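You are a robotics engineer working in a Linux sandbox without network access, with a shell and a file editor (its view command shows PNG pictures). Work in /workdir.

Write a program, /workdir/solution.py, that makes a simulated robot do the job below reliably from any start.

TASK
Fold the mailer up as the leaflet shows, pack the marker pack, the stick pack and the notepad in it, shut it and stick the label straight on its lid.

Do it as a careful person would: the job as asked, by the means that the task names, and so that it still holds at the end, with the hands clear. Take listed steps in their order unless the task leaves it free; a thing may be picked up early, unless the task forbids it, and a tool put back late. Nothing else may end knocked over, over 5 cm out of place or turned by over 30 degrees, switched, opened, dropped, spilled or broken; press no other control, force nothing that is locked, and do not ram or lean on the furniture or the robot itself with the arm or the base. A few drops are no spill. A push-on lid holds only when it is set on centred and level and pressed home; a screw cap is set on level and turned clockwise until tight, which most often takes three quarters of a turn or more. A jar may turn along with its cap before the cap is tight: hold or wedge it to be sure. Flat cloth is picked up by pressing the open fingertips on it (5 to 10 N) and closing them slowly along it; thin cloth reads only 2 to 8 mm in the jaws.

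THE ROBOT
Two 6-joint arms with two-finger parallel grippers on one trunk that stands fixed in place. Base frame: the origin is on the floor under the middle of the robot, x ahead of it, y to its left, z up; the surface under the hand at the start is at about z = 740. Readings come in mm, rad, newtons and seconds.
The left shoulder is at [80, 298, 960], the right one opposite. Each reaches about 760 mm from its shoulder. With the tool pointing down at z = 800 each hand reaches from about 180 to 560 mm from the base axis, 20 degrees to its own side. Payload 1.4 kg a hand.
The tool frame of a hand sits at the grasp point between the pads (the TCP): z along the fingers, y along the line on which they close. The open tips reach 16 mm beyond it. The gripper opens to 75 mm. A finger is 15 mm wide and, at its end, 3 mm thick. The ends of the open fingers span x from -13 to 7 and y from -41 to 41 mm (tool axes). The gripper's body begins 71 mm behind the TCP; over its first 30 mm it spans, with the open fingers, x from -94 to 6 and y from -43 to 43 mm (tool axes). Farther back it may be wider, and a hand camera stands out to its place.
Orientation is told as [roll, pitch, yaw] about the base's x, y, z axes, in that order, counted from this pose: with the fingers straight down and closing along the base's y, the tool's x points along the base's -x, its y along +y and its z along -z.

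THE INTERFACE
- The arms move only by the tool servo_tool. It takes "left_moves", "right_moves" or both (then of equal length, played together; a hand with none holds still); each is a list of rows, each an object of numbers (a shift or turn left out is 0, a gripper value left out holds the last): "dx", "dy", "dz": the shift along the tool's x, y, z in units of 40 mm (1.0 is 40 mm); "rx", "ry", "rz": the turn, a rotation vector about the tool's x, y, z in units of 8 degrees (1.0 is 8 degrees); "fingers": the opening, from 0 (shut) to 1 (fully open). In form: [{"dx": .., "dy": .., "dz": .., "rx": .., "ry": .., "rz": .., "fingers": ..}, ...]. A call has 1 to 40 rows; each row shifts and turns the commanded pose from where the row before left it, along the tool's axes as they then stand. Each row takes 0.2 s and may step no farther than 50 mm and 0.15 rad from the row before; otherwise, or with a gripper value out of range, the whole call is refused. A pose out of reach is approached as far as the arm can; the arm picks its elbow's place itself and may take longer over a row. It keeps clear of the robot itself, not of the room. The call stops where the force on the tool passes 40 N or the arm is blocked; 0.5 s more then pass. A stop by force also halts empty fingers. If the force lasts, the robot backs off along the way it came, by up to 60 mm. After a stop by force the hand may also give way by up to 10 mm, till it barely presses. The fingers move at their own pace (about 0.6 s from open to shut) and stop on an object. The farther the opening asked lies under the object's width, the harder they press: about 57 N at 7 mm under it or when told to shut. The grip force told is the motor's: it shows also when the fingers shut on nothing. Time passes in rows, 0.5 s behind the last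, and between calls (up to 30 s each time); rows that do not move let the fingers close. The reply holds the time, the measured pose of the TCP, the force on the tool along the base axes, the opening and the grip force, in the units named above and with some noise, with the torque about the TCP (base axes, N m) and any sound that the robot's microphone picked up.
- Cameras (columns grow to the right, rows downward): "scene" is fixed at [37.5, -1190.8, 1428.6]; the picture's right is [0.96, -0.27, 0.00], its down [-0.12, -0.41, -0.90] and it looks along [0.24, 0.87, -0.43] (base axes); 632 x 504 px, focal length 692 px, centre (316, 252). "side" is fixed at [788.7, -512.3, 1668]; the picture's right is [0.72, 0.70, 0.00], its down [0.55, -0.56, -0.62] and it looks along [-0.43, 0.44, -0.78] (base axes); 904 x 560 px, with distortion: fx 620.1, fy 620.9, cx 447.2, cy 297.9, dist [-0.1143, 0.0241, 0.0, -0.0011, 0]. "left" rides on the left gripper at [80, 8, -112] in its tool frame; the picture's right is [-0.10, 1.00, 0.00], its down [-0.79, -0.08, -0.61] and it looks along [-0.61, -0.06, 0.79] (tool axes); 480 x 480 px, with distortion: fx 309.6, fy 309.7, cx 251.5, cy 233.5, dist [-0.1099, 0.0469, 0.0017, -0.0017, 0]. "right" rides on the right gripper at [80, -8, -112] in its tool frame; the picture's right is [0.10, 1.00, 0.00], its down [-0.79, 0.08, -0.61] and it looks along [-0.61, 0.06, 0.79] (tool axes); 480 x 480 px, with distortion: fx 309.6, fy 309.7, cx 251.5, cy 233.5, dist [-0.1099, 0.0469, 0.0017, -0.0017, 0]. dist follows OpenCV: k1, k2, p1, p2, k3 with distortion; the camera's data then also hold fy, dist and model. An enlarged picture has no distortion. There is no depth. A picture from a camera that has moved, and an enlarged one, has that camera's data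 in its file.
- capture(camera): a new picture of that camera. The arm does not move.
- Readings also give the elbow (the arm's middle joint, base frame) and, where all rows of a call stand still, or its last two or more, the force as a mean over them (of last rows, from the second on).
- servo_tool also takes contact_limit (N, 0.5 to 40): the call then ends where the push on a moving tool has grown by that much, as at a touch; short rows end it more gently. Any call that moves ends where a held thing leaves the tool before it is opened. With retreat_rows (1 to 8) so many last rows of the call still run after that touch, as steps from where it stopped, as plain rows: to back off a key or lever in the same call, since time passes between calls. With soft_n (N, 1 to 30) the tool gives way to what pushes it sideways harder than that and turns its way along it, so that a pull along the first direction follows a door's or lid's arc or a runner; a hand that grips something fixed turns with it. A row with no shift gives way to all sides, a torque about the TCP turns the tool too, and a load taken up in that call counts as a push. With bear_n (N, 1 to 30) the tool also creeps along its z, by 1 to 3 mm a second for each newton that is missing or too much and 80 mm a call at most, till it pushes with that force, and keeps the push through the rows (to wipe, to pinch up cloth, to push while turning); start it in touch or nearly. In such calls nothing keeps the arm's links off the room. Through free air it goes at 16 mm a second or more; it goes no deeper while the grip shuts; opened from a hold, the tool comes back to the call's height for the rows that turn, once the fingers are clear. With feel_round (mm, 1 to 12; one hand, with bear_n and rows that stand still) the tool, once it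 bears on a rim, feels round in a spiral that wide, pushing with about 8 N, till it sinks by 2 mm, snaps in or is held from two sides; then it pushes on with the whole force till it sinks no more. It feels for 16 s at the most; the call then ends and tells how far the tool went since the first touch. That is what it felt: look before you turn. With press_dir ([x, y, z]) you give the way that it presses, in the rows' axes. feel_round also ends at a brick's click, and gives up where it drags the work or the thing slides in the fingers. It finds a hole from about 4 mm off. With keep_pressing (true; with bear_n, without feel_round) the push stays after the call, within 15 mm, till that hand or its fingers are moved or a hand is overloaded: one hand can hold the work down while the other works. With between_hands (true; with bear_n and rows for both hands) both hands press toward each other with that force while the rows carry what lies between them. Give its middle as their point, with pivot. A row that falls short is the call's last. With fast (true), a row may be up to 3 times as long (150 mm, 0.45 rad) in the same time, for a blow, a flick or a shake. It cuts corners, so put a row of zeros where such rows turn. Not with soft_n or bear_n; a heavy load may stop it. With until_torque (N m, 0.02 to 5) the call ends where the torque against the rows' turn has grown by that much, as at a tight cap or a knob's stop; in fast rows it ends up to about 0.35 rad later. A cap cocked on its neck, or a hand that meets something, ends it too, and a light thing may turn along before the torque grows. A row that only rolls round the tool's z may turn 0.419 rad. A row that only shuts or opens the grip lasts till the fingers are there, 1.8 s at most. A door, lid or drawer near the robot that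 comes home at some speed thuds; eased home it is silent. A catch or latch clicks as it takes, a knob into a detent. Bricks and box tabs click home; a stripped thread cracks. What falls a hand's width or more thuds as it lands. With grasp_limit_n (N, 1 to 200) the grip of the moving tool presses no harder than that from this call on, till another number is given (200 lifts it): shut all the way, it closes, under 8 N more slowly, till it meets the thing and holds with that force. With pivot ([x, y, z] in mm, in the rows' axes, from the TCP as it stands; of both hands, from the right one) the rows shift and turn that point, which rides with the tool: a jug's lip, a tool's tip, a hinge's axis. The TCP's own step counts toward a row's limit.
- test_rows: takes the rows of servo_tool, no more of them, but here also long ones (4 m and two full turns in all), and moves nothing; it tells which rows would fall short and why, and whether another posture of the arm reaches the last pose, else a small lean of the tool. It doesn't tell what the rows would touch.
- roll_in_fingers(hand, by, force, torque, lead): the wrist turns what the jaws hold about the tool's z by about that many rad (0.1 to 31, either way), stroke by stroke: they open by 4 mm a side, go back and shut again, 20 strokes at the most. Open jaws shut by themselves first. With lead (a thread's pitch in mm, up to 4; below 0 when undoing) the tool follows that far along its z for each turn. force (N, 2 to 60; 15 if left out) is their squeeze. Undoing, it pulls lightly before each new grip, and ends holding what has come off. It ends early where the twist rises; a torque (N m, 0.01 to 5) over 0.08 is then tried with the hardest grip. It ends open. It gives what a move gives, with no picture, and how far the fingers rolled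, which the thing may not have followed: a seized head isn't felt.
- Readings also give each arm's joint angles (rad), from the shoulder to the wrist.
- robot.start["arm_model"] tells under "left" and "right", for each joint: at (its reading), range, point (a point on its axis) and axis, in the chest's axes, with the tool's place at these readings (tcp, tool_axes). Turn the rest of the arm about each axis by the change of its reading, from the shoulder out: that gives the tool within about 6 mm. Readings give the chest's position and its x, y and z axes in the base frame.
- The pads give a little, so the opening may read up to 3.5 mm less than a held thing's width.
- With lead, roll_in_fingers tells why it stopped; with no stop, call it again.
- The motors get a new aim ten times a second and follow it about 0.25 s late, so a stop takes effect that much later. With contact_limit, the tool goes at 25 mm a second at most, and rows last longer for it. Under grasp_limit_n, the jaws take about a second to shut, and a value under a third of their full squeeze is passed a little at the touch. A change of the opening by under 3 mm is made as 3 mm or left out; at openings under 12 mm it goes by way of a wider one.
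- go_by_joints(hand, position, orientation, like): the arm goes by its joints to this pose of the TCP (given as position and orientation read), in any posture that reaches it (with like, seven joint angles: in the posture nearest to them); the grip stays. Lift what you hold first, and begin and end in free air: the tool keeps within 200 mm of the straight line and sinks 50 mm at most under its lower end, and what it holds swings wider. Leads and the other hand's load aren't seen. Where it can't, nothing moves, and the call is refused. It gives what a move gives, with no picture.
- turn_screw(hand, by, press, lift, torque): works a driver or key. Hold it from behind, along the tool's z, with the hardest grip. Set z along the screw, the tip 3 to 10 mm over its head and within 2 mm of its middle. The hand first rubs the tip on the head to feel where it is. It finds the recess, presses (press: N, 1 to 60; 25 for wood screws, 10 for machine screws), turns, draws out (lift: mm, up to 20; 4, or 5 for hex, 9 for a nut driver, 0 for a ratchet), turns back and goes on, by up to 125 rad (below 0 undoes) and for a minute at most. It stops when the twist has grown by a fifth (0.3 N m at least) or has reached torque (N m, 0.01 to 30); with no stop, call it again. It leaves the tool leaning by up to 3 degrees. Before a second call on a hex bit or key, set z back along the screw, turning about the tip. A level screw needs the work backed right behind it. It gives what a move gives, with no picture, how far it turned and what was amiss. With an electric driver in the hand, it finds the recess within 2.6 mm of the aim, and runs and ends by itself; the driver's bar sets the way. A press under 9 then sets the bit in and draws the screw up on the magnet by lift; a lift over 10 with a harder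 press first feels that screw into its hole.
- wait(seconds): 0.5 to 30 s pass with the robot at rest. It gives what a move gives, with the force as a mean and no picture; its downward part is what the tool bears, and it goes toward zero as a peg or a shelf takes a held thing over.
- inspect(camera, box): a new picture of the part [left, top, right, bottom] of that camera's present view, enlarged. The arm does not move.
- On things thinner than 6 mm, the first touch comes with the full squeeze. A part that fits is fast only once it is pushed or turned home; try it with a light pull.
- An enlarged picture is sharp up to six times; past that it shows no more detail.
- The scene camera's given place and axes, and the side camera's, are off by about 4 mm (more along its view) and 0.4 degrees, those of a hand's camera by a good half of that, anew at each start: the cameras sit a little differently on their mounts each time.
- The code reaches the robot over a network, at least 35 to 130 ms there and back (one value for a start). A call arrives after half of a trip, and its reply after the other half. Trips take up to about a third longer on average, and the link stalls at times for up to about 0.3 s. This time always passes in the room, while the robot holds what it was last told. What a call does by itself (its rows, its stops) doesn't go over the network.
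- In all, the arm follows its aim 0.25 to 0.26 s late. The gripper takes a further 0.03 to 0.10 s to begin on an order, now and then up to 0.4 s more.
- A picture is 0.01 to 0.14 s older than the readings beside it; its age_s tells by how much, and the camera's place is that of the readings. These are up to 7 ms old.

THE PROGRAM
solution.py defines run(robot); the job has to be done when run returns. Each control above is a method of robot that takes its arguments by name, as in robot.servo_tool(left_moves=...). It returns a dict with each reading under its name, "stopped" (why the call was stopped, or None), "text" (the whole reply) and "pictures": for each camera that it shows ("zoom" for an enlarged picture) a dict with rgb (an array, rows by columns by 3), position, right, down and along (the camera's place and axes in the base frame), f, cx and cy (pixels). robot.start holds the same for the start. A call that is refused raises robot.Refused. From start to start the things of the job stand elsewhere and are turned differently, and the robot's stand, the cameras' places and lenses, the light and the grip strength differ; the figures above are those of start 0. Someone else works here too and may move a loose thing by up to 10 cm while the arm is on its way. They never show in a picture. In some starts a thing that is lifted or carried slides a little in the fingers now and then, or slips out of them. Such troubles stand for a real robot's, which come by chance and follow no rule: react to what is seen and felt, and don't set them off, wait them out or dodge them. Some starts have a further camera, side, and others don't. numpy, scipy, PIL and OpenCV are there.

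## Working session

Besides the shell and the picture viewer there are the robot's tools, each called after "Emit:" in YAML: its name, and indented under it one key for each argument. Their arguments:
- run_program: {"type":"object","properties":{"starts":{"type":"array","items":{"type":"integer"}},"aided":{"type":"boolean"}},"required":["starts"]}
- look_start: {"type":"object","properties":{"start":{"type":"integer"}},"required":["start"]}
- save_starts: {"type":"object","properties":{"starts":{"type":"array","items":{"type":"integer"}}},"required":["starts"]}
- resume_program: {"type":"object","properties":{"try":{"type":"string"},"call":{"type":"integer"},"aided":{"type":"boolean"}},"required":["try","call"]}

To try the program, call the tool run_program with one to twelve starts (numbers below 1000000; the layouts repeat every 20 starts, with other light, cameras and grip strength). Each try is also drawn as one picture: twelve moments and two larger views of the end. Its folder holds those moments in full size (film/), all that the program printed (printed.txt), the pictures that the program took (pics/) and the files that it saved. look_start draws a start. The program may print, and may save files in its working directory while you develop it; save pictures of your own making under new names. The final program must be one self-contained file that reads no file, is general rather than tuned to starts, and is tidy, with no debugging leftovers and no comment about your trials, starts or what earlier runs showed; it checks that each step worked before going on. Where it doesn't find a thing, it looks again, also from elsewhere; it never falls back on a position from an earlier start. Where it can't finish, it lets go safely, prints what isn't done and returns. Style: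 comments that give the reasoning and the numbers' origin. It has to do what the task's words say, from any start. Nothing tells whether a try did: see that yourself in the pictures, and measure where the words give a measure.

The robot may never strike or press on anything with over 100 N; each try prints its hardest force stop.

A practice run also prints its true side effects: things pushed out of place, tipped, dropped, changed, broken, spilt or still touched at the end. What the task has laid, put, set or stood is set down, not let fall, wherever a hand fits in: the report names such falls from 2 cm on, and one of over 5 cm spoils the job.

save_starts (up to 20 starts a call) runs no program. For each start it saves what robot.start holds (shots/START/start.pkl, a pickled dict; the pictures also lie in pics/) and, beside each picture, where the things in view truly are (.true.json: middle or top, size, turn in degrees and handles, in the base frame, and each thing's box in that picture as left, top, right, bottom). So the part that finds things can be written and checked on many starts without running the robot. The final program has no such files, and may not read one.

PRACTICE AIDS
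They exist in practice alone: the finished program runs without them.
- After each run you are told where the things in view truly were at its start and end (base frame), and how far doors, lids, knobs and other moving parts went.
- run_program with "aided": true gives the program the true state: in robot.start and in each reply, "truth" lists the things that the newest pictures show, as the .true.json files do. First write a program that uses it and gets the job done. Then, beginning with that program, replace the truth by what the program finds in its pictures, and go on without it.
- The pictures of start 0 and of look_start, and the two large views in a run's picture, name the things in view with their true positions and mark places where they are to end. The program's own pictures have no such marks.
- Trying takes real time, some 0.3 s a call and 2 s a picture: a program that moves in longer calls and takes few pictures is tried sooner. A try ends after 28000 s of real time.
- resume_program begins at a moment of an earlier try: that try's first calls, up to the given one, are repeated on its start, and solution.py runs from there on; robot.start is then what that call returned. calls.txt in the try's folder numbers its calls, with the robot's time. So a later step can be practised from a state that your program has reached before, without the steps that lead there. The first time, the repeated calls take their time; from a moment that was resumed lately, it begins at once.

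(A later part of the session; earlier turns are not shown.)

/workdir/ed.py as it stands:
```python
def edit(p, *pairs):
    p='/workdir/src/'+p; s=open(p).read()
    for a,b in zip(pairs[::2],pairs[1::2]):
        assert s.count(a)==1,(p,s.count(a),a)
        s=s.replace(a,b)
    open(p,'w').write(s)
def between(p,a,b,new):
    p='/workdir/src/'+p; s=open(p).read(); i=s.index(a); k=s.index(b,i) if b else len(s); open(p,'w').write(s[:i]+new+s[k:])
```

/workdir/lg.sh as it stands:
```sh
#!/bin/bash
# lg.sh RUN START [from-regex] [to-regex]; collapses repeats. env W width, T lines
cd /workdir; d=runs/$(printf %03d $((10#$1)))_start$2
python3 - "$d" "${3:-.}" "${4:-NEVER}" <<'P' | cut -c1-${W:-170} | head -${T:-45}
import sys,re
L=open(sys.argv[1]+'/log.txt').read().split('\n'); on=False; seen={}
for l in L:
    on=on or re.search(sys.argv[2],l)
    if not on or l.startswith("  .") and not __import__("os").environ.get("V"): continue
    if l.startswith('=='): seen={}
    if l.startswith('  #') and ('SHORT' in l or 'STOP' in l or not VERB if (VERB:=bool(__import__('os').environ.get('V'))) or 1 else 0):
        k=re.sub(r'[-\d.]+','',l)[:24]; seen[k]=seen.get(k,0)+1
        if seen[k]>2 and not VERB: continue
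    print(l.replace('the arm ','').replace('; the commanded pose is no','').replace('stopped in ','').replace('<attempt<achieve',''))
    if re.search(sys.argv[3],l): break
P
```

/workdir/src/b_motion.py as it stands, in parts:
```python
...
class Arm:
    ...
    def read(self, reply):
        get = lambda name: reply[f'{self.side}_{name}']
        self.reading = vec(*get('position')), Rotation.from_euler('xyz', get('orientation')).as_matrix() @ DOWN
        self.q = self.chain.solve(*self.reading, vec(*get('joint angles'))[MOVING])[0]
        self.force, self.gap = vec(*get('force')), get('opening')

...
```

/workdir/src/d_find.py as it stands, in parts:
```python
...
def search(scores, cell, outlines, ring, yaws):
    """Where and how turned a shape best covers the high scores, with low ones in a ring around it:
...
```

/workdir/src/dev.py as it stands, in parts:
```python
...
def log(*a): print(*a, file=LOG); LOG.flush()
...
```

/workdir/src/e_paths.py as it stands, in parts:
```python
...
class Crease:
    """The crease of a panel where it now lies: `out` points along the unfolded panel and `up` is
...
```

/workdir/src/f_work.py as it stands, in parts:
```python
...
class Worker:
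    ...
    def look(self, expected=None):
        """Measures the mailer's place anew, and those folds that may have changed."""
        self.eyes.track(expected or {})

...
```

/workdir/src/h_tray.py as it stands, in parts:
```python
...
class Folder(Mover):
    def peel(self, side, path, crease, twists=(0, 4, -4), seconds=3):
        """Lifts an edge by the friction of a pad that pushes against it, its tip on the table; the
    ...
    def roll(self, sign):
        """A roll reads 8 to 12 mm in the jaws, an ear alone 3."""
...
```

```bash
cd /workdir && cat src/h_tray.py
```

```text
# ----------------------------------------------------------- folding the tray

FRONT_EARS, BACK_EARS = ([named(part, sign) for sign in HAND] for part in ('front ear', 'back ear'))


class Folder(Mover):
    def peel(self, side, path, crease, twists=(0, 4, -4), seconds=3):
        """Lifts an edge by the friction of a pad that pushes against it, its tip on the table; the
        hand that holds the blank pushes back. Where the edge overhangs, the tip goes lower. In the
        first degrees the edge may slip under the tip, which then shoots forward: the hand tries
        again with the next twist, so that another part of the pad takes the edge."""
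        rig, arm, holder = self.rig, self.rig.arms[side], OTHER[side]
        held = self.holding[holder]
        braced = held.but(push=held.push + max(0, -path[2].push @ crease.out - 5) * crease.out)
        for twist in twists:
            aims, overshoots = [aim.but(rot=turn(Z, twist) @ aim.rot) for aim in path], []
            self.reach(side, aims[0].but(20 * Z))
            floor = rig.touch(side, aims[0].but(5 * Z), force=7) or aims[0].but(-6 * Z)
            aims = [aim.but(floor.at - path[0].at) for aim in aims]
            rig.go(side, aims[1], step=8)
            for aim in aims[2:7]:
                rig.move({side: aim, holder: braced}, step=10)
                overshoots.append((aim.at - arm.here(aim.finger).at) @ crease.out)
                slipped = overshoots[-1] > min(20, overshoots[0] + 7)
                if slipped:
                    break
            else:
                rig.go(side, *aims[7:], step=10)
                rig.wait(seconds)
            clear = arm.aim.but(12 * crease.out, push=0 * Z)
            away = clear.but(at=path[0].at + 12 * crease.out + max(12, 0.6 * (clear.at[2] - TABLE)) * Z)
            rig.move({side: [clear, away], holder: held}, step=20)
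            if not slipped:
                return

    def front_wall(self):
        """The wall springs back by 60 degrees, so it is pressed over to 150."""
        rig = self.rig
        peeling = lambda box, push=15: peel_path(Crease(box, 'front', -32), 64, push, -1, gap=36)
        folding = lambda box, start=12: fold_path(Crease(box, 'front', -80), 64, start, 130, -1, 45)

        def attempt(failed):
            self.make_room(lambda box: {'left': peeling(box) + folding(box)})
            path = peeling(self.box, 15 + failed)
            self.hold('right', [(10, 25), (25, 25)], path + folding(self.box), 30, (10 + failed) * -self.box.axes[:, 1])
            if self.box.folds['front'] < 6:
                self.peel('left', path, Crease(self.box, 'front', 0), (4, 8, 0, -4))
                self.look({'front': 12})
            if self.box.folds['front'] >= 6:
                crease, path, held = Crease(self.box, 'front', -80), folding(self.box, self.box.folds['front']), self.holding['right']
                self.reach('left', path[0].but(8 * Z))
                rig.move({'left': path, 'right': [held, held.but(push=held.push + 5 * crease.out)]}, step=15)
                for angle, force in ((138, 8), (145, 15), (150, 22)):
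                    rig.go('left', path[-1].but(at=crease.at(angle, 54) + 2 * Z, push=force * leaning(-crease.out, 25)), step=10)
                rig.wait(SETTING)
                back = [aim.but(push=0 * Z) for aim in folding(self.box)[:-7:-1]]
                rig.move({'left': back + [back[-1].but(50 * Z)], 'right': held}, step=20)
                self.room.box = self.box.but({'front': 88} | dict.fromkeys(FRONT_EARS, -8))
            self.let_go('right')
            self.look({name: self.box.folds[name] for name in ['front', *FRONT_EARS]})

        self.achieve('raise the front wall', lambda: self.box.folds['front'] > 80, attempt)

    def front_ear(self, sign):
        rig, side, name = self.rig, HAND[sign], named('front ear', sign)
        twisting = lambda box, angles: twist_path(Crease(box, name, -108), 40, angles, 0, sign)

        def attempt(failed):
            self.make_room(lambda box: {side: twisting(box, (20, 150))})
            start = self.box.folds[name]
            path = [aim for aim in twisting(self.box, range(int(max(start, 0)), 161, 10)) if rig.arms[side].reaches([aim])]
            self.hold(OTHER[side], [(-60 * sign, 30), (-140 * sign, 0)], path, 18)
            if self.pinch(side, path[0].but(at=twisting(self.box, [start])[0].at), 70 if start < 50 else 40, 25):
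                rig.go(side, *path, step=20)
                rig.wait(SETTING)
                rig.go(side, *twisting(self.box, range(150, 89, -10)), step=20)
            self.withdraw(side)
            self.let_go(OTHER[side])
            self.look({name: 88, 'front': self.box.folds['front']})

        self.achieve('turn a front ear in', lambda: self.box.folds[name] > 72, attempt)

    def back_ear(self, sign):
        rig, side, name = self.rig, HAND[sign], named('back ear', sign)
        peeling = lambda box, push=6: peel_path(Crease(box, name, 90), 60, push, -sign)

        def attempt(failed):
            self.make_room(lambda box: {side: peeling(box) + back_ear_path(box, sign)})
            self.hold(OTHER[side], [(-50 * sign, 45), (-140 * sign, 30)], peeling(self.box) + back_ear_path(self.box, sign))
            if self.box.folds[name] < 6:
                self.peel(side, peeling(self.box, 6 + 1.5 * failed), Crease(self.box, name, 90))
                self.look({name: 12})
            if self.box.folds[name] >= 6:
                path, back = back_ear_path(self.box, sign, self.box.folds[name]), back_ear_path(self.box, sign)[:-7:-1]
                self.reach(side, path[0].but(8 * Z))
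                rig.go(side, *path, step=15)
                rig.wait(SETTING)
                rig.go(side, *[aim.but(push=0 * Z) for aim in back + [back[-1].but(40 * Z)]], step=20)
                self.room.box = self.box.but({name: 90})
            self.let_go(OTHER[side])
            self.look({name: self.box.folds[name]})

        self.achieve('turn a back ear in', lambda: self.box.folds[name] > 75, attempt)

    def side_flap(self, sign):
        """Breaks a side flap's creases, so that it stays off the table for the finger that rolls it."""
        rig, side, names = self.rig, HAND[sign], [named(part, sign) for part in ('outer', 'top', 'inner')]
        peeling = lambda box, push=9: peel_path(Crease(box, names[1], 0), 70, push, -sign, 50)
        lifted = lambda: self.box.hulls()[list(PANELS).index(names[2])][:, 2].max() - TABLE

        def attempt(failed):
            self.make_room(lambda box: {side: peeling(box) + lift_path(box, sign)})
            self.hold(OTHER[side], [(-30 * sign, 0)], peeling(self.box) + lift_path(self.box, sign))
            if lifted() < 12:
                self.peel(side, peeling(self.box, 9 + 1.5 * failed), Crease(self.box, names[1], 0), seconds=6)
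                self.look(dict(zip(names, (0, 8, 18))))
            if lifted() >= 12:
                path = lift_path(self.box, sign)
                self.reach(side, path[0].but(15 * Z))
                floor = rig.touch(side, path[0].but(3 * Z)) or path[0]
                rig.go(side, *[aim.but((floor.at[2] - TABLE) * Z) for aim in path], step=14)
                rig.wait(SETTING)
                rig.go(side, path[-1].but(60 * sign * self.box.axes[:, 0] + 50 * Z, push=0 * Z), step=20)
                self.room.box = self.box.but(dict(zip(names, (21, 5, 39))))
            self.let_go(OTHER[side])
            self.look({name: self.box.folds[name] for name in names})

        self.achieve('lift a side flap', lambda: lifted() > 55, attempt)

    def back_wall(self, side):
        """The hands raise the back wall by its ears, hand over hand; it lags 7 degrees behind each stroke
        but the last, and the ear turns in any but the hardest grip. Gives the hand that keeps it up, with room for the other one to roll."""
        for _ in range(8):
            start = self.box.folds['back']
            last = 42 if start < 15 else 37
            ends = [min(88, start + last - first) for first in range(10 if start < 15 else 0, 25, 3)]
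            path, end = max(((raise_path(self.box, SIGN[side], start, end, last), end) for end in ends),
                            key=lambda own: self.rig.arms[side].reaches(own[0]))
            if self.pinch(side, path[0], 36, 200):
                if OTHER[side] in self.holding:
                    self.withdraw(OTHER[side], 36)
                    self.room.make_way(side, path, 40)
                self.rig.go(side, *path[1:], step=12, degrees=5)
                self.holding[side] = path[-1] if end < 88 else self.bear(side, path[-1], 20, 3)
                self.room.box = self.box.but({'back': end - 7 if end < 88 else 87})
            else:
                self.withdraw(side, 36)
            self.look({name: self.box.folds[name] for name in ('back', *BACK_EARS)})
            if side in self.holding:
                if end == 88 and self.box.folds['back'] > 81 and self.can_roll(-SIGN[side]):
                    return side
                if end == 88 and not any(map(self.can_roll, HAND)):
                    raise Unfinished('the mailer has slid to where its sides cannot be rolled')
                side = OTHER[side]
        raise Unfinished('could not raise the back wall')

    def can_roll(self, sign):
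        return self.room.clearance(HAND[sign], roll_path(self.box, sign)[:5]) > -2

    def roll(self, sign):
        """A roll reads 8 to 12 mm in the jaws, an ear alone 3."""
        rig, side, path, clicks = self.rig, HAND[sign], roll_path(self.box, sign), self.rig.clicks
        self.reach(side, path[0].but(15 * Z))
        rig.go(side, *path[:5], step=15, grasp_limit_n=200)
        rig.wait(2)
        rig.go(side, *path[5:8], step=12)
        rig.go(side, *path[8:11], step=10, degrees=5)
        rig.go(side, *path[11:], step=8)
        aim = path[-1].seen_from(0).but(gap=-10, lever=-87 * path[-1].rot[:, 2])
        rig.go(side, aim, grasp_limit_n=40)
        rig.wait(1)
        if rig.arms[side].gap > 4.5:
            self.seat(sign, aim, clicks + 2 - self.room.tabs[sign])
        rig.go(side, aim.but(gap=17), aim.but(gap=36), aim.but(70 * Z, gap=36), grasp_limit_n=200)
        self.room.tabs[sign] += rig.clicks - clicks

    def seat(self, sign, aim, clicks):
        """The jaws keep the tabs over their slots, but so lightly that the inner wall can glide
        down when the gripper's body presses on the roll. Rocking helps it over the friction."""
        rig, side, (across, ahead, _) = self.rig, HAND[sign], self.box.axes.T
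        for force, grip in ((30, 10), (34, 10), (34, 20), (34, 6)):
            rig.go(side, aim, grasp_limit_n=grip)
            rig.wait(1)
            pressed = self.bear(side, aim, force)
            if rig.clicks < clicks:
                rig.go(side, *[pressed.but(-8 * way * sign * across, rot=turn(ahead, -4 * way * sign) @ aim.rot)
                               for way in (1, -1, 1, 0)], step=8, degrees=3)
            if rig.clicks >= clicks:
                break
        rig.go(side, pressed.but(gap=17), grasp_limit_n=200)
        self.bear(side, pressed.but(gap=17), 32, 2)

    def side_wall(self, sign):
        """The pictures do not show the tabs; their two clicks tell that the wall is locked."""
        names, locked = [named(part, sign) for part in ('outer', 'top', 'inner')], lambda: self.room.tabs[sign] > 1

        def attempt(failed):
            if HAND[-sign] not in self.holding:
                self.make_room(lambda box: {HAND[sign]: roll_path(box, sign)[:5]})
                self.hold(HAND[-sign], [(-20 * sign, 0)], roll_path(self.box, sign), 18)
            self.roll(sign)
            if not locked():
                self.look(dict(zip(names, (60, 15, 60))) | {'back': self.box.folds['back']})
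                if self.box.folds['back'] < 78 or not self.can_roll(sign):
                    raise Unfinished('the mailer has slipped in the hand that holds it')

        self.achieve('roll a side wall in', locked, attempt, 3)
        self.room.box = self.box.but(dict.fromkeys(names, 90))

    def walls(self):
        """The back wall is held up till the first side wall has locked it."""
        def paths(sign):
            return lambda box: {HAND[sign]: raise_path(box, sign, 0, 32, 42)[::5],
                                HAND[-sign]: roll_path(box, -sign)[:5] + raise_path(box, -sign, 25, 62)[::5]}

        if max(self.room.tabs.values()) < 2:
            sign = next((sign for sign in (1, -1) if self.room_for(paths(sign), self.box) > 2), 1)
            self.make_room(paths(sign))
            holder = self.back_wall(HAND[sign])
            self.side_wall(-SIGN[holder])
            self.withdraw(holder, 24, 70)
            self.look({'back': 89, 'front': 89})
        self.side_wall(min(HAND, key=self.room.tabs.get))
        self.let_go(*list(self.holding))
        self.room.box = self.box.but(dict.fromkeys(['front', 'back', *FRONT_EARS, *BACK_EARS], 90))
        self.look({'lid': 0})
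```

```bash
cd /workdir && T=600 W=130 V=1 ./lg.sh 119 150 "#286" "== front" | grep -E "peel|Broke|look|touch|==" | sed -E 's/ r\(.*o0//' | awk 'NR<=44'; echo; python3 - <<'P'
import re,glob
# all front-wall peels in dev logs: contact depth, outcome
for f in sorted(glob.glob('runs/1[01][0-9]_start*/log.txt')):
    t=open(f).read(); m=re.search(r'== lay done(.*?)(== front done|UNFIN)',t,re.S)
    if not m: continue
    s=m[1]; n=len(re.findall(r'touch left',s)); 
    if n>1: print(f[5:17],n,end='; ')
P
```

```text
  .#293 touch left -1.3
  .#294 peel l(-33,-125,0) e(-1,4,1) F(-3,-9,1) o36    > 
  .#295 peel l(-35,-120,1) e(-3,8,2) F(2,-11,-2) o37    > at=(417,75,-96,0)
  .#296 peel l(-36,-119,7) e(-4,9,5) F(1,-14,-4) o37    > front=5
  .#297 peel l(-36,-119,10) e(-4,9,4) F(0,-14,-4) o37    > front=7
  .#298 peel l(-36,-119,12) e(-4,9,3) F(0,-13,-4) o37    > front=9
  .#299 peel l(-36,-118,15) e(-4,9,3) F(-2,-14,-5) o37    > at=(418,75,-97,0) front=12
  .#300 peel l(-17,-57,45) e(15,64,16) F(1,-1,-2) o36    > front=0
  .#302 peel l(-37,-147,19) e(-5,3,2) F(2,2,-2) o36    > 
 #307 look3 [418,75,-97] e(0,1)+0.1 sh0.91 front=0-1
 #316 look4 [418,75,-97] e(0,0)+0.1 sh0.93 front=0-1 frontE-=0+0 frontE+=0+0
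  .#328 touch left -1.1
  .#329 peel l(-33,-124,0) e(-1,4,1) F(0,-8,3) o36    > 
  .#330 peel l(-34,-121,2) e(-2,8,3) F(1,-14,-1) o37    > 
  .#331 peel l(-35,-120,7) e(-3,9,4) F(-1,-16,-5) o37    > front=4
  .#332 peel l(-35,-119,11) e(-3,9,6) F(0,-17,-4) o37    > at=(419,75,-97,0) front=8
  .#333 peel l(-35,-119,15) e(-3,9,6) F(1,-14,-4) o37    > front=11
  .#334 peel l(-35,-118,17) e(-3,9,4) F(-1,-15,-4) o37    > front=13
  .#335 peel l(-15,-55,47) e(17,66,18) F(1,1,-2) o36    > front=3
  .#337 peel l(-35,-148,20) e(-3,3,2) F(3,3,-2) o36    > 
 #342 look3 [419,75,-97] e(0,0)-0.5 sh0.91 front=3-1
 #351 look4 [419,75,-97] e(0,0)-0.5 sh0.93 front=3-0 frontE-=0+0 frontE+=0+0
!! Broke off: could not raise the front wall
 #361 look4 [419,75,-97] e(-1,0)-0.5 sh0.94 front=3-0 frontE+=0+0 frontE-=0+0
  .#373 touch left -1.3
  .#374 peel l(-32,-124,0) e(0,4,2) F(-2,-9,1) o36    > 
  .#375 peel l(-34,-121,2) e(-2,7,3) F(0,-12,-1) o37    > 
  .#376 peel l(-34,-121,7) e(-2,8,5) F(1,-11,-3) o37    > front=8
  .#377 peel l(-34,-120,10) e(-2,8,5) F(1,-13,-3) o37    > front=10
  .#378 peel l(-34,-119,13) e(-2,9,5) F(0,-14,-4) o37    > front=13
  .#379 peel l(-34,-118,16) e(-2,9,4) F(-1,-13,-4) o37    > at=(420,77,-98,0) front=16
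  .#380 peel l(-34,-112,33) e(-2,9,4) F(-2,-13,-2) o37    > front=32
  .#382 peel l(-33,-149,19) e(-1,1,2) F(1,3,-2) o36    > front=14
 #387 look3 [420,77,-98] e(0,1)+0.3 sh0.93 front=14-0
 #403 look4 [420,77,-98] e(-1,0)+0.2 sh0.90 front=87+1 frontE-=-13+0 frontE+=-13-0
== front done, call 403, 776s real, cpu 70, clock 648

101_start21/ 2; 101_start29/ 2; 101_start37/ 3; 105_start104 2; 105_start110 2; 105_start112 2; 105_start119 2; 106_start132 2; 106_start137 4; 119_start150 5; 
```

```bash
cd /workdir && python3 - <<'P'
exec(open('ed.py').read())
edit('h_tray.py', "def peel(self, side, path, crease, twists=(0, 4, -4), seconds=3):", "def peel(self, side, path, crease, failed, twists=(0, 4, -4), seconds=3):",
 "        for twist in twists:\n", "        for twist in np.roll(twists, -failed):\n",
 "Crease(self.box, 'front', 0), (4, 8, 0, -4))", "Crease(self.box, 'front', 0), failed, (4, 8, 0, -4))",
 "Crease(self.box, name, 90))\n                self.look({name: 12})", "Crease(self.box, name, 90), failed)\n                self.look({name: 12})",
 "Crease(self.box, names[1], 0), seconds=6)", "Crease(self.box, names[1], 0), failed, seconds=6)")
P
for s in 144 151 152; do grep -B2 -A1 -E "STOP|SHORT" runs/119_start$s/log.txt | cut -c1-175; echo; done
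```

```text
 #249 look3 [425,132,-110] e(0,0)-0.3 sh0.79 front=10+0
  .#250 travel l(-75,-138,7) e(5,-1,-2) F(1,0,2) o44    > 
  #251 STOP: stopped in row 3 (left hand): the force on the tool passed its limit at 40 N (the readings are from 
  #251 attempt l(-75,-138,1) e(5,-105,-39) F(3,-3,8) o44 r(12,20,2) e(0,-4,2) F(1,3,10) o0    > 
--
  .#717 travel r(484,-226,193) e(0,-4,3) F(0,-2,-1) o26    > 
  .#718 travel l(-22,-2,26) e(-2,-2,-2) F(-1,-1,2) o0    > 
  #719 STOP: stopped in row 3 (left hand): the force on the tool passed its limit at 43 N (the readings are from 
  #719 press l(-19,0,6) e(1,0,6) F(-1,1,4) o0    > at=(390,192,-76,0) lid=0

  .#168 peel l(-34,-118,13) e(-2,9,3) F(1,-12,-5) o36 r(-8,49,-9) e(-18,24,-9) F(-3,10,28) o0    > front=10
  .#169 peel l(-34,-118,17) e(-2,10,4) F(-1,-12,-4) o36 r(-8,49,-9) e(-18,24,-9) F(-2,11,28) o0    > front=14
  #170 SHORT left hand : row 2 (row 2: the arm would meet the other arm; short by 4.0 mm and 0.0 rad) peel<attempt<achieve {'l': '(54,30,115,28,99,-38)', 'r': '(27,83,32,78,58
  #171 peel l(-34,-114,28) e(-2,7,-2) F(1,-14,-2) o36    > front=24
--
  .#183 attempt l(-81,-26,32) e(-1,-5,-2) F(-1,-9,13) o44    > front=140 frontE-=-8
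  .#184 attempt l(-82,-21,28) e(-2,-3,-3) F(-2,-11,18) o44    > front=146 frontE-=-25
  #186 STOP: stopped in row 6 (right hand): the force on the tool passed its limit at 45 N (the readings are from
  #186 attempt l(-81,-38,42) e(-1,48,-54) F(-3,-4,2) o44 r(-5,58,5) e(-26,37,5) F(7,-6,10) o0    > at=(411,43,-90,0) front=115 frontE-=-28
--
  .#537 bear r(102,32,18) e(2,-2,-6) F(0,0,23) o9    > top+=62 inner+=118
  .#538 seat r(103,29,15) e(3,-5,-8) F(-9,10,16) o9   heard: click, click > at=(399,72,-84,0) back=89 top+=94 inner+=86
  #539 STOP: stopped in row 1 (left hand): the force on the tool passed its limit at 40 N (the readings are from 
  .#540 after_stop l(-21,-4,2) e(-1,-4,-3) F(1,1,18) o0    > top+=93

  .#607 bear r(102,38,18) e(1,4,-6) F(0,-1,20) o9    > top+=63 inner+=117
  .#608 seat r(103,33,14) e(3,-1,-10) F(-7,10,17) o9   heard: click, click > at=(392,133,-76,0) back=89 top+=94 inner+=87
  #609 STOP: stopped in row 1 (left hand): the force on the tool passed its limit at 40 N (the readings are from 
  .#610 after_stop l(-26,-6,1) e(-6,-6,-5) F(-3,-4,27) o0    > top+=93 inner+=86
--
  .#912 shut r(19,4,112) e(-1,-1,0) F(-2,5,2) o58    > lid=52 flap=116
  .#913 shut r(20,-4,101) e(0,-2,0) F(-2,3,1) o58    > at=(433,20,-75,0) lid=63 flap=115
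  #914 STOP: stopped in row 5 (right hand): the held thing left the tool; the commanded pose is now the measured 
  .#915 move r(25,-18,81) e(5,-14,-13) F(-1,3,1) o57    > at=(431,17,-75,0) lid=81 flap=98
```

```bash
cd /workdir && cat src/g_pack.py; T=40 W=150 ./lg.sh 119 154 "== walls" "== marker"
```

```text
# ------------------------------------------------------------------ the packs

# Each pack's place in the tray: y of its middle, height of its foot, and the tool's lean away from
# the lid. The notepad lies on the other two and ends 20 mm under the lid.
STOWAGE = {'marker pack': (32, 3, 19), 'stick pack': (-21, 3, 3), 'notepad': (2, 24, 13)}
GRIP_DEPTH = 12        # of the fingertips under a pack's top


class HemmedIn(Unfinished):
    """A pack can be neither gripped nor nudged."""


class Packer(Mover):
    def grips(self, side, thing):
        """Aims that take a pack across its width, as far as the hand has room for them. The jaws open as
        wide as they can with their tips 8 mm from the neighbours."""
        tips = lambda gap: np.array([thing.at(x, y * gap / 2) for x in (-12, 0, 12) for y in (-1, 1)])
        gaps = [gap for gap in np.linspace(75, thing.size[1] + 16, 4) if all(own.flat_gap(tips(gap)).min() > 8 for own in self.room.things.values())]
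        grips = [Aim(thing.at(0, 0, thing.size[2] - GRIP_DEPTH), thing.axes @ turn(Z, yaw) @ turn(Y, pitch) @ DOWN, gap)
                 for gap in gaps[:1] for pitch in (0, 20, -20, 35, -35) for yaw in (0, 180)]
        return [grip for grip in grips if self.room.clearance(side, [grip, grip.but(70 * Z)], [self.box], floor=5) > 5]

    def best_carry(self, side, name, places):
        """The grip and the place to let go with the most room, or None where no grip has any.
        places(thing, grip) gives the choices for the latter."""
        room, thing = self.room, self.room.things[name]
        with room.without(name):
            plans = [[grip, place, place.but(90 * Z)] for grip in self.grips(side, thing) for place in places(thing, grip)]
            plan, gap = room.best(side, plans, [self.box], enough=20) if plans else (None, -np.inf)
        return plan[:2] if gap > -8 else None     # the spheres are some 8 mm bigger than the hand

    def shift_for(self, side, thing):
        """The shortest shift over free table after which the jaws can get at a pack, even if it goes
        20 mm less far or 10 mm farther; None if there is none."""
        free = np.min([self.free_map(), self.apart_from(pose_of(self.box)[None]), self.room.green], axis=0)
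        inward, now = unit(vec(400 - thing.x, -330 * SIGN[side] - thing.y, 0)), on_map(free, thing.rim).min()
        slid = lambda shift: thing.moved(dict(x=shift[0], y=shift[1]))
        for far, angle in itertools.product((50, 80, 110, 140), sorted(range(-180, 180, 20), key=abs)):
            way = turn(Z, angle) @ inward
            if (all(on_map(free, thing.rim + own * way).min() >= min(15, now - 5 + own / 5) for own in range(10, far + 11, 10))
                    and all(self.grips(side, slid(own * way)) for own in (far - 20, far + 10))):
                return far * way
        return None

    def nudge(self, side, name):
        """Slides a pack that the jaws cannot get at, with the fingertips on its top."""
        room, thing = self.room, self.room.things[name]
        with room.without(name):
            top, shift = thing.at(0, 0, thing.size[2]), self.shift_for(side, thing)
            if shift is None:
                raise HemmedIn(f'the {name} is hemmed in')
            (_, start, end), _ = self.fingertip(side, [[top + 50 * Z, top, top + shift]], push=-5 * Z, leans=(20, 38, 52))
        self.reach(side, start.but(35 * Z))
        floor = self.rig.touch(side, start.but(15 * Z), 28)
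        if floor and floor.at[2] < top[2] + 15:
            self.rig.go(side, floor.but(push=-5 * Z), end.but(floor.at - start.at, push=-5 * Z + 2 * unit(shift)), step=15)
            room.things[name] = thing.moved(dict(x=shift[0], y=shift[1]))
        self.rig.go(side, self.rig.arms[side].here().but(40 * Z, gap=0), step=15)

    def apart_from(self, poses):
        """How far each cell is from the mailer at any of these poses."""
        mask = np.ones(MAP.shape[:2], np.uint8)
        for pose in poses:
            for hull in Mailer(*pose, self.box.folds).hulls():
                cv2.fillConvexPoly(mask, cv2.convexHull(np.int32((hull[:, 1::-1] - MAP[0, 0, 1::-1]) / CELL + 0.5)), 0)
        return CELL * ndimage.distance_transform_edt(mask)

    def over_pack(self, side, name, places):
        """Brings the hand over a pack, till that is seen to lie where the hand is about to go. Gives the
        grip and the place."""
        for _ in range(7):
            thing, plan = self.room.things[name], self.best_carry(side, name, places)
            if not plan:
                self.nudge(side, name)
                self.eyes.find_pack(name, side)
                continue
            self.reach(side, plan[0].but(70 * Z))
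            seen = self.eyes.find_pack(name, side, from_here=True)
            along, across, _ = thing.local(seen.at(0, 0))
            if plan[0].rot[2, 2] > -0.99 and abs(along) < 45:       # a leaning hand sees the pack's far end in glare
                along, self.room.things[name] = 0, Block(*thing.at(0, across)[:2], seen.yaw, thing.size)
            if np.hypot(along, across) < 25 and abs(wrap(2 * (seen.yaw - thing.yaw))) < 30:
                plan = self.best_carry(side, name, places)
                if plan:
                    return plan
        raise Unfinished(f'could not get at the {name}')

    def hand_for(self, name):
        return 'left' if self.room.things[name].y > -60 else 'right'

    def carry(self, name, places):
        """Takes a pack and sets it down at one of the places. Tells whether it got there."""
        rig, room = self.rig, self.room
        side = self.hand_for(name)
        arm, (grip, place) = rig.arms[side], self.over_pack(side, name, places)
        self.reach(side, grip.but(35 * Z))
        thing = room.things.pop(name)
        _, width, height = thing.size
        # Far from the blank the hand's height is known to 10 mm only, so the tips feel for the table.
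        floor = rig.touch(side, grip.but(4 * Z), 24)
        if floor and floor.at[2] > TABLE + height - 4:      # a finger stands on a pack
            rig.go(side, grip.but(70 * Z), step=20)
            room.things[name] = thing
            return False
        taken = (floor or grip.but(-12 * Z)).but((height - GRIP_DEPTH - 2) * Z)
        rig.go(side, taken, step=10)
        rig.go(side, taken.but(gap=-10), grasp_limit_n=12)       # light cartons: no harder than this
        rig.wait(1)
        still_held = lambda: abs(arm.gap - width) < 6
        lattice = [thing.at(x, y, height / 2) for x in np.linspace(-1, 1, 7) * (thing.size[0] / 2 - 8) for y in (10 - width / 2, width / 2 - 10)]
        arm.load = np.c_[(lattice - grip.tcp) @ grip.rot, np.full(14, 14)]
        shut = lambda aim, rise=0: aim.but(rise * Z, gap=-10)

        def bring(aim):
            """Tells whether the pack stands there; where the hand is stopped 2 cm too high, it rises again."""
            above = shut(aim, 90 if aim.box else 35)
            if not (room.travel(side, above, carrying=True, step=25) and still_held()):
                return False
            if rig.go(side, shut(aim, 16), step=15, carrying=True):
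                rig.touch(side, shut(aim, 10), 20, 5)
            if arm.here().at[2] > aim.at[2] + 20 and still_held():
                rig.go(side, above, step=15, carrying=True)
                return False
            return True

        arrived = still_held() and rig.go(side, shut(taken, 35), step=15, carrying=True) and still_held() and bring(place)
        if not arrived and still_held():
            bring(taken)
        arm.load, room.things[name], aim = arm.load[:0], thing, arm.aim.but(gap=min(75, max(arm.gap, width) + 7))
        rig.go(side, aim, grasp_limit_n=200)
        rig.go(side, aim.but(-80 * aim.rot[:, 2]), step=20)
        return arrived

    def set_aside(self, name, apart):
        """Sets a pack down on free table, if it lies where the map `apart` is below 0."""
        room = self.room
        for _ in range(3):
            thing = room.things[name]
            if on_map(apart, thing.rim).min() >= 0:
                return
            with room.without(name):
                free = np.min([apart - 12, self.free_map() - 35, room.green - 10], axis=0)
            spots = [Block(x, y, yaw, thing.size) for x in range(230, 600, 20) for y in range(150, 620, 20) for yaw in range(0, 180, 30)]
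            spot = min(spots, key=lambda own: 10 * max(0, -on_map(free, own.rim).min()) + np.hypot(own.x - 380, own.y - 400) / 2
                       + np.hypot(own.x - thing.x, own.y - thing.y) / 4 + abs(wrap(2 * (own.yaw - thing.yaw))) / 6)
            if self.carry(name, lambda thing, grip: [Aim(spot.at(*thing.local(grip.at)), spot.axes @ turn(Z, yaw) @ thing.axes.T @ grip.rot, grip.gap)
                                                     for yaw in (0, 180)]):
                room.things[name] = spot
            self.eyes.find_pack(name, self.hand_for(name))

    def lay_out(self):
        """Brings the blank to where it is folded, its lid pointing away from the robot. The packs are to
        keep off its way there, and farther off that place; it has to make do with those that cannot be moved."""
        with self.room.without(*PACKS):
            goal = self.place_for(tray_paths, most=120)
            poses = np.vstack([pose_of(self.box), self.route(goal)])
        way = poses[np.linalg.norm((poses - poses[0]) * (1, 1, 3), axis=1) > 10]
        for name in sorted(PACKS, key=lambda name: self.room.things[name].x):
            with contextlib.suppress(HemmedIn):
                self.set_aside(name, np.minimum(self.apart_from(np.vstack([way, poses[-1]])) - 15, self.apart_from(poses[-1:]) - 55))
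        self.look()
        self.drag_to(self.place_for(tray_paths, most=120))

    def clear_around(self, name):
        """Sets the neighbours of a pack aside, if it can be neither gripped nor nudged."""
        room, side, thing = self.room, self.hand_for(name), self.room.things[name]
        with room.without(name):
            if self.grips(side, thing) or self.shift_for(side, thing) is not None:
                return
            others = [other for other in PACKS if other in room.things]
        for other in others:
            with contextlib.suppress(HemmedIn):
                self.set_aside(other, np.minimum(self.apart_from(pose_of(self.box)[None]) - 55, thing.flat_gap(MAP) - 130))

    def pack(self, name):
        y, z, lean = STOWAGE[name]

        def places(thing, grip):
            box, (_, width, height) = self.box, thing.size
            return [Aim(box.at(0, y, z + height - GRIP_DEPTH + abs(sin(lean)) * width / 2), box.axes @ turn(X, lean) @ turn(Z, yaw) @ thing.axes.T @ grip.rot,
                        width + 7, box=box) for yaw in (0, 180)]

        def attempt(failed):
            self.clear_around(name)
            carried = self.carry(name, places)
            self.look()
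            if self.eyes.in_tray(name, z):
                del self.room.things[name]
            elif not self.eyes.seek_pack(name, 'left'):
                if not carried:
                    raise Unfinished(f'the {name} is out of sight')
                del self.room.things[name]      # it was let go in the tray and lies nowhere else

        self.achieve(f'pack the {name}', lambda: name not in self.room.things, attempt)
== walls done, call 490, 1257s real, cpu 86, clock 943
 #506 marker pack seen (664,406,122) err (8,8,-2) z10 t0
!! Broke off: the marker pack is hemmed in
 #516 look4 [425,25,-89] e(-2,0)-0.2 sh0.91 lid=-0-1 inner-=86+4
 #520 stick pack seen (579,340,14) err (4,0,-3) z10 t0
 #537 stick pack seen (576,265,14) err (-1,3,0) z10 t0
 #540 stick pack seen (580,260,11) err (3,-2,-3) z10 t0
 #569 stick pack seen (477,310,25) err (1,-2,-7) z10 t0
 #584 marker pack seen (610,390,128) err (8,5,1) z10 t0
 #587 marker pack seen (605,390,124) err (3,5,-3) z10 t0
 #619 look4 [425,25,-89] e(-1,0)-0.3 sh0.88 inner-=86+4
 #623 marker pack in tray true (0,37,13) turn 0 tilt 0 seen (0,31) 0
== marker done, call 623, 1418s real, cpu 106, clock 1151
```

```bash
cd /workdir && grep -A14 "#251 STOP" runs/119_start144/log.txt | cut -c1-150; grep -B4 -A6 "#719 STOP" runs/119_start144/log.txt | cut -c1-150; sed -n '/^25[01] /p' runs/119_start144/calls.txt | cut -c1-200
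```

```text
  #251 STOP: stopped in row 3 (left hand): the force on the tool passed its limit at 40 N (the readings are from 
  #251 attempt l(-75,-138,1) e(5,-105,-39) F(3,-3,8) o44 r(12,20,2) e(0,-4,2) F(1,3,10) o0    > 
  .#252 attempt l(-86,-49,35) e(-6,-24,-5) F(-3,-10,0) o44    > at=(470,113,-127,0) front=33
  .#253 attempt l(-75,-2,31) e(5,18,-3) F(0,-3,2) o44    > at=(470,113,-128,0) front=12
  .#254 attempt l(-71,16,28) e(9,33,-3) F(1,-3,1) o44    > 
  .#256 attempt l(-80,-85,98) e(0,2,1) F(0,0,-3) o44 r(15,28,-12) e(4,4,-11) F(1,-2,29) o0    > at=(469,113,-128,0)
  .#257 let_go r(19,22,17) e(8,-2,-13) F(-1,0,-2) o0    > at=(466,111,-127,0)
  .#258 travel l(25,-92,227) e(2,-3,1) F(0,-4,-2) o44    > 
  .#262 travel r(148,10,150) e(4,-3,-3) F(-3,3,0) o0    > 
 #266 look4 [466,111,-127] e(1,0)-0.3 sh0.85 front=12-0 frontE-=0+0 frontE+=0+0
  .#267 travel l(-24,-43,28) e(-2,1,0) F(2,-4,1) o0    > 
  .#268 travel r(221,22,28) e(1,0,0) F(0,1,2) o0    > 
  .#269 press l(-22,-47,3) e(0,-3,3) F(2,-6,12) o0 r(223,21,3) e(3,-1,3) F(1,-2,12) o0    > 
  .#270 press l(-23,-47,3) e(-1,-3,0) F(1,0,11) o0 r(223,22,3) e(3,0,0) F(-3,1,9) o0    > 
  .#271 press l(-23,-47,3) e(-1,-3,0) F(-1,2,9) o0 r(223,21,3) e(3,-1,0) F(0,1,11) o0    > 
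  .#712 travel r(117,-114,126) e(2,-2,-2) F(-2,3,0) o26    > 
 #716 look4 [390,193,-76] e(0,0)-0.2 sh0.77 
  .#717 travel r(484,-226,193) e(0,-4,3) F(0,-2,-1) o26    > 
  .#718 travel l(-22,-2,26) e(-2,-2,-2) F(-1,-1,2) o0    > 
  #719 STOP: stopped in row 3 (left hand): the force on the tool passed its limit at 43 N (the readings are from 
  #719 press l(-19,0,6) e(1,0,6) F(-1,1,4) o0    > at=(390,192,-76,0) lid=0
  .#720 press l(-22,-4,1) e(-2,-4,-2) F(-2,-2,26) o0    > 
  .#721 press l(-22,-4,3) e(-2,-4,-3) F(1,2,14) o0    > 
  .#722 travel r(235,32,42) e(0,-2,-3) F(1,-3,2) o7    > 
  .#723 roll r(111,32,84) e(-2,-2,2) F(1,1,-2) o32    > outer+=83
  .#725 roll r(60,36,93) e(-2,2,9) F(3,-3,4) o60    > at=(390,193,-76,0) frontE+=90 outer+=90 top+=12 inner+=58
250 416.3 s servo_tool
251 417.5 s servo_tool
```

```bash
cd /workdir && cat src/j_label.py; for d in runs/119_*; do echo -n "${d:14} "; grep LABEL $d/log.txt | cut -c1-60; done
```

```text
# ------------------------------------------------------------------ the label

LID = 66.0                  # height of the shut lid's top
LABEL_PLACE = 20.0          # the label's middle along the mailer's x, as the leaflet shows it
FREE_END = 71.0             # what is left of the label beyond the jaws
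TAB = LABEL[1] / 3          # the end that juts out from the feeder bends up over this length


class Sheet:
    """The label in the jaws. Its frame lies in the gripped end, where that leaves the jaws; the
    rest droops."""

    def __init__(self, origin, axes, droop=7.0):
        self.origin, self.axes, self.droop = origin, axes, droop

    def moved(self, changes):
        x, y, yaw, droop = (changes.get(name, 0) for name in (*POSE, 'droop'))
        return Sheet(self.origin + self.axes @ vec(x, y, 0), self.axes @ turn(Z, yaw), self.droop + droop)

    def hulls(self):
        ends = self.axes @ turn(X, -self.droop) @ Y * FREE_END, self.axes @ Y * (FREE_END - LABEL[1])
        return [np.array([self.origin + x * self.axes[:, 0] + y for x in (-30, 30) for y in (0 * Z, end)]) for end in ends]

    def grip(self, swing, finger):
        """The shut jaws on this sheet, swung to one side in its plane, with one finger or the other on top."""
        return Aim(self.origin + self.axes @ vec(14 * sin(swing), -7 * abs(sin(swing)), 0),
                   tool_axes(finger * self.axes[:, 2], self.axes @ vec(-sin(swing), cos(swing), 0)), -10)

    def takes(self, aim, to):
        """Where an aim that holds this sheet has to go to bring it to another's place."""
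        rot = to.axes @ self.axes.T
        return aim.but(at=to.origin + rot @ (aim.at - self.origin), rot=rot @ aim.rot)


def picking(label, tilt, swing, finger):
    """The lower pad passes the label's end and lifts it on its arc till it lies flat on the pad. The
    label bends only about its short axis, so the pads stay parallel to that. The upper finger has
    to stay above the feeder, which limits how deep the lower one goes."""
    axes, gap = label.axes @ turn(X, -tilt), min(75, 28 / cos(tilt))
    held, deepest = LABEL[1] - FREE_END, min(18, gap * cos(tilt) - 5) / sin(tilt)

    def aim(angle, beyond):
        end = label.at(0, -TAB / 2 - TAB * cos(angle), FEEDER[2] + TAB * sin(angle))
        return Sheet(end + beyond * axes[:, 1], axes).grip(swing, finger).but(gap=gap, finger=-finger)

    arc = [aim(share * tilt, min(deepest, 18) * (1 - share) + held * share) for share in np.linspace(0, 1, 5)]
    start = arc[0].but(-6 * finger * arc[0].rot[:, 1])
    return [start.but(-45 * start.rot[:, 2]), start, *arc]


def laying(box, tilt=42):
    """Places of the label: over the lid, then on an arc about its far end, which touches and sticks first."""
    def place(angle, rise=0):
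        reach = np.interp(angle, (8, tilt), (FREE_END - 3, FREE_END - 1))
        return Sheet(box.at(LABEL_PLACE, LABEL[1] / 2 - reach * cos(angle), LID + rise + reach * sin(angle)), box.axes @ turn(X, -tilt))

    return [place(tilt + 7, 25), *[place(angle) for angle in np.linspace(tilt + 7, 7, 5)]]


class Labeller(Worker):
    side = 'right'

    def lay_aims(self, box, swing, finger):
        over, *_, down = (sheet.grip(swing, finger).but(gap=14) for sheet in laying(box))
        return [over, down, down.but(-35 * box.axes[:, 1] + 8 * Z)]

    def choose(self, box):
        """How to take the label, as (tilt, swing, finger): the first way that leaves room for taking
        it and for laying it on this mailer, else the one with the most."""
        room, best = self.room, (-np.inf, None)
        for tilt, swing, finger in itertools.product((45, 35, 55, 25, 65, 72, 80), (0, 15, -15, 30, -30), (-1, 1)):
            path = picking(self.eyes.label, tilt, swing, finger)
            gap = room.clearance(self.side, [*path[:2], path[-1], path[-1].but(80 * Z)], [box], floor=best[0])
            if gap > best[0]:
                gap = min(gap, max(room.clearance(self.side, self.lay_aims(box, swing, finger), [box]), -100))
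                best = max(best, (gap, (tilt, swing, finger)), key=lambda own: own[0])
            if gap > 4:
                break
        if best[1] is None:
            raise Unfinished('the label is out of reach')
        return best[1]

    def needs(self, place):
        """What gives, for a mailer near this place, the aims that must have room to lay the label."""
        shut = Mailer(*place, dict.fromkeys(PANELS, 90.0))
        _, swing, finger = self.choose(shut)
        return lambda box: self.lay_aims(box, swing, finger)

    def settle(self, aim):
        """Goes to an aim, and on by what the hand reads to be short of it. Gives that lead."""
        arm, lead = self.rig.arms[self.side], np.zeros(3)
        for _ in range(2):
            self.rig.go(self.side, aim.but(lead), step=8)
            self.rig.wait(0.5)
            lead = lead + np.clip(aim.at - arm.here(aim.finger).at, -6, 6)
        self.rig.go(self.side, aim.but(lead), step=8)
        return lead

    def views_of(self, target, side, places):
        """Pictures from the first two of these (heading, slope) that a hand can take up."""
        views, other = [], self.rig.arms[OTHER[side]].sweep()
        for heading, slope in places:
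            aims = [[view_aim(target, -SIGN[side] * heading, slope, far, roll)] for roll in (0, 30, -30) for far in (290, 340, 400)]
            if len(views) < 2:
                (aim,), space = self.room.best(side, aims, [self.box], other, enough=15, touching=0)
                views += [self.eyes.take_from(side, aim)] if space > 10 else []
        return views

    def views_from_above(self, target):
        self.room.travel(OTHER[self.side], self.room.park(OTHER[self.side]))
        return self.views_of(target, self.side, ((0, 75), (-40, 65), (40, 65), (0, 55), (-30, 48), (70, 65)))

    def on_feeder(self, within):
        """Looks for the label within so many mm of its last place."""
        place = self.eyes.label.at(0, 0, FEEDER[2])
        return self.eyes.find_label(self.views_from_above(place), np.linalg.norm((MAP - place)[..., :2], axis=-1) < within)

    def pick(self):
        """Takes the label off the feeder. Gives how it is gripped, as (swing, finger)."""
        rig, room, eyes, side = self.rig, self.room, self.eyes, self.side
        way = self.choose(self.box)
        room.travel(side, picking(eyes.label, *way)[0], margin=10)
        rig.wait(1)
        # Seen from here, the label shows where it is for this very posture of the arm.
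        label = snug(eyes.label, 'label', [eyes.take(side)], x=2, y=2, yaw=1)
        path = picking(label if np.hypot(label.x - eyes.label.x, label.y - eyes.label.y) < 12 else eyes.label, *way)
        lead = self.settle(path[0])
        path = [aim.but(lead) for aim in path]
        rig.go(side, path[1], step=8)
        rig.go(side, *path[2:], step=3)
        rig.go(side, path[-1].but(gap=14), step=3)
        rig.go(side, path[-1].but(gap=-10), grasp_limit_n=200)
        rig.wait(1)
        rig.go(side, *[path[-1].but(rise * Z, gap=-10) for rise in (15, 85)], step=6, carrying=True)
        return way[1:]

    def in_hand(self, swing, finger):
        """Gives the label in the jaws, the hand's place for that, and whether the other hand's pictures
        show it. Where they do not, it is taken to lie as it was gripped."""
        self.rig.wait(1)
        here, grip = self.rig.arms[self.side].here().but(gap=-10), Sheet(0 * Z, np.eye(3)).grip(swing, finger)
        gripped = Sheet(here.at - here.rot @ grip.rot.T @ grip.at, here.rot @ grip.rot.T)
        views = self.views_of(gripped.hulls()[0].mean(0), OTHER[self.side], itertools.product((-110, -90, -130, -60, -30), (55, 72, 40)))
        sheet = snug(gripped, 'label', views, x=4, y=4, yaw=5, droop=6)
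        corners, shares = sheet.hulls()[0], np.linspace(0.1, 0.9, 9)
        inside = corners[0] + shares[:, None, None] * (corners[1] - corners[0]) + shares[:, None] * (corners[2] - corners[0])
        seen = bool(views) and evidence(views, 'label', inside).mean() > -0.2 and np.linalg.norm(sheet.origin - gripped.origin) < 20
        return sheet if seen else gripped, here, seen

    def fetch(self):
        """Brings the label over the lid. Gives how it is gripped, where it is, and the hand's place for that."""
        arm, side = self.rig.arms[self.side], self.side
        if not self.on_feeder(160):
            raise Unfinished('the label is out of sight')
        for _ in range(3):
            way, gone = self.pick(), False
            for _ in range(2):
                over = laying(self.box)[0]
                grip = over.grip(*way)
                arm.load = np.array([[*(corner - grip.tcp) @ grip.rot, 12] for corner in over.hulls()[0]])
                self.room.travel(side, grip, step=25, carrying=True)
                self.holding[side] = arm.aim
                self.look()
                sheet, grip, seen = self.in_hand(*way)
                if seen or gone:
                    self.room.travel(OTHER[side], self.room.park(OTHER[side], 0))
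                    arm.load = arm.load[:0]
                    return way, sheet, grip
                del self.holding[side]
                gone = not self.on_feeder(25)
                if not gone:
                    break
            arm.load = arm.load[:0]
        raise Unfinished('could not take the label')

    def stick(self):
        rig, room, side, other = self.rig, self.room, self.side, OTHER[self.side]
        arm, (way, sheet, grip) = rig.arms[side], self.fetch()
        path = [sheet.takes(grip, place) for place in laying(self.box)]
        (press,), space = self.fingertip(other, [[self.box.at(x, y, LID)] for x, y in ((LABEL_PLACE, 10), (0, 25), (-60, 10))], path[-1:], -12 * Z)
        lead = self.settle(path[0])
        rig.go(side, *[aim.but(lead) for aim in path[1:]], step=6, carrying=True)
        # The jaws would drag the mailer along by the label's glue, so the other hand presses on it first.
        self.holding[side] = arm.aim
        if space > 0 and room.travel(other, press.but(30 * Z)):
            self.press({other: press}, 12)
        aim = arm.aim.but(gap=0).seen_from(-way[1]).but(gap=14)
        rig.go(side, aim, step=8)
        rig.go(side, *[aim.but(-far * self.box.axes[:, 1] + far / 10 * Z) for far in (8, 16, 30, 45)], step=6)
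        del self.holding[side]
        self.let_go(*list(self.holding))
        self.stand_clear()

    def on_lid(self):
        self.look()
        box = self.box
        views = self.views_from_above(box.at(0, 0, LID))
        label = find_block(views, 'label', LABEL, LID, Block(box.x, box.y, box.yaw, (207, 129, LID)).flat_gap(MAP) == 0)
        if not label:
            raise Unfinished('the label is not on the lid')
        return Block(label.x, label.y, box.yaw + wrap(2 * (label.yaw - box.yaw)) / 2, LABEL, LID)

    def check(self):
        """Looks the finished mailer over."""
        label = self.on_lid()
        off, askew = np.linalg.norm(label.at(0, 0) - self.box.at(LABEL_PLACE, 0)), abs(label.yaw - self.box.yaw)
        print(f'The label is {off:.0f} mm from its place and {askew:.0f} degrees askew.')
        self.look({'lid': 90})
        if self.box.folds['lid'] < 84:
            raise Unfinished('the lid has come open')

    def smooth(self):
        """Presses the label down all along, with the open fingertips."""
        label, side = self.on_lid(), self.side
        across, ahead, _ = label.axes.T
        plans = [[Aim(label.at(0, y, LID), tool_axes(-across, leaning(ahead, pitch)), 36, push=-12 * Z) for y in (32, 0, -32)]
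                 for pitch in (10, 20, 30, 40)]
        for aim in self.room.best(side, plans, [self.box], enough=10)[0]:
            self.room.travel(side, aim.but(20 * Z, push=0 * Z))
            self.press({side: aim.but(push=0 * Z)}, 12)
            self.rig.wait(1)
            self.let_go(side)
142 144 LABEL (19,-8,66) turn 2.0 tilt 2 [804.0, 808.0] [429,19,-76]
150 LABEL (19,-1,66) turn 0.0 tilt 2 [804.0, 808.0] [429,19,-76]
151 LABEL (16,3,66) turn -1.0 tilt 2 [804.0, 808.0] [407,11,-78]
152 LABEL (19,0,66) turn 1.0 tilt 2 [804.0, 808.0] [432,17,-76] 
154 LABEL (16,1,66) turn -1.0 tilt 2 [804.0, 808.0] [428,26,-90]
156 LABEL (19,-1,66) turn 0.0 tilt 2 [804.0, 808.0] [432,14,-77]
157 LABEL (20,0,66) turn -1.0 tilt 2 [804.0, 808.0] [424,17,-76]
158 LABEL (21,1,66) turn 2.0 tilt 2 [804.0, 808.0] [430,17,-74] 
159 LABEL (21,0,66) turn 0.0 tilt 2 [804.0, 808.0] [439,18,-75] 
162 LABEL (23,1,66) turn 1.0 tilt 2 [804.0, 808.0] [431,21,-75] 
174 LABEL (16,3,66) turn -1.0 tilt 2 [804.0, 808.0] [422,32,-85]
```

```bash
cd /workdir && grep -E "touch" runs/119_start144/log.txt | head -3; V=1 T=100 W=170 ./lg.sh 119 144 "== shut" "== label" | grep -vE "travel l|settle" | tail -24
```

```text
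  .#118 touch left 5.7
  .#128 touch left 11.8
  .#235 touch left 0.9
== shut done, call 1048, 2722s real, cpu 191, clock 2019
  .#1050 travel r(220,-117,218) e(1,-3,-1) F(-2,-4,-2) o75    > 
  .#1053 travel r(224,-127,214) e(1,2,-2) F(-1,4,2) o75    > 
  .#1056 travel r(181,-160,90) e(2,-1,0) F(0,0,2) o40    > 
  .#1064 pick r(193,-130,57) e(1,-1,-1) F(0,-3,2) o40    > 
  .#1065 pick r(196,-121,85) e(1,-1,0) F(0,0,-3) o40    > L=(389,-206,825,-102,0,815,835)
  .#1066 pick r(196,-121,84) e(0,-1,-1) F(1,0,2) o14    > L=(389,-206,825,-102,0,815,836)
  .#1067 pick r(197,-120,87) e(1,0,2) F(1,2,1) o0    > L=(391,-206,827,-101,1,816,837)
  .#1069 pick r(198,-120,172) e(2,0,2) F(0,0,-2) o0    > L=(380,-206,891,-103,49,859,922)
  .#1070 travel r(17,-3,144) e(-3,1,0) F(2,-2,0) o0    > L=(449,6,864,-75,46,834,894)
 #1075 look3 [429,19,-76] e(0,0)+0.6 sh0.67 wing+=94-4 wing-=96-6
  .#1089 stick r(19,-31,78) e(2,-2,-1) F(0,-1,2) o0    > L=(431,0,818,-73,5,806,829)
  .#1091 press l(-2,19,66) e(-2,-6,3) F(2,3,15) o0    > L=(431,0,818,-73,6,806,830)
  .#1092 press l(-3,20,65) e(-3,-5,-1) F(-4,-3,17) o0    > 
  .#1093 press l(-2,19,66) e(-2,-6,-2) F(-3,-2,13) o0    > L=(431,0,818,-73,5,806,829)
  .#1094 stick r(20,-32,79) e(2,-3,0) F(0,1,-3) o14    > flap=89 L=(429,0,817,-74,9,806,829)
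  .#1095 stick r(20,-77,82) e(2,-2,-2) F(-1,2,-2) o14    > L=(426,-1,807,-74,2,806,808)
  .#1096 let_go l(-1,19,94) e(-1,-6,-4) F(-1,-2,-2) o0    > L=(426,-1,806,-74,2,804,808)
  .#1098 travel r(303,-223,189) e(0,-1,-1) F(-2,-2,-1) o14    > 
== label done, call 1098, 2823s real, cpu 196, clock 2117
```

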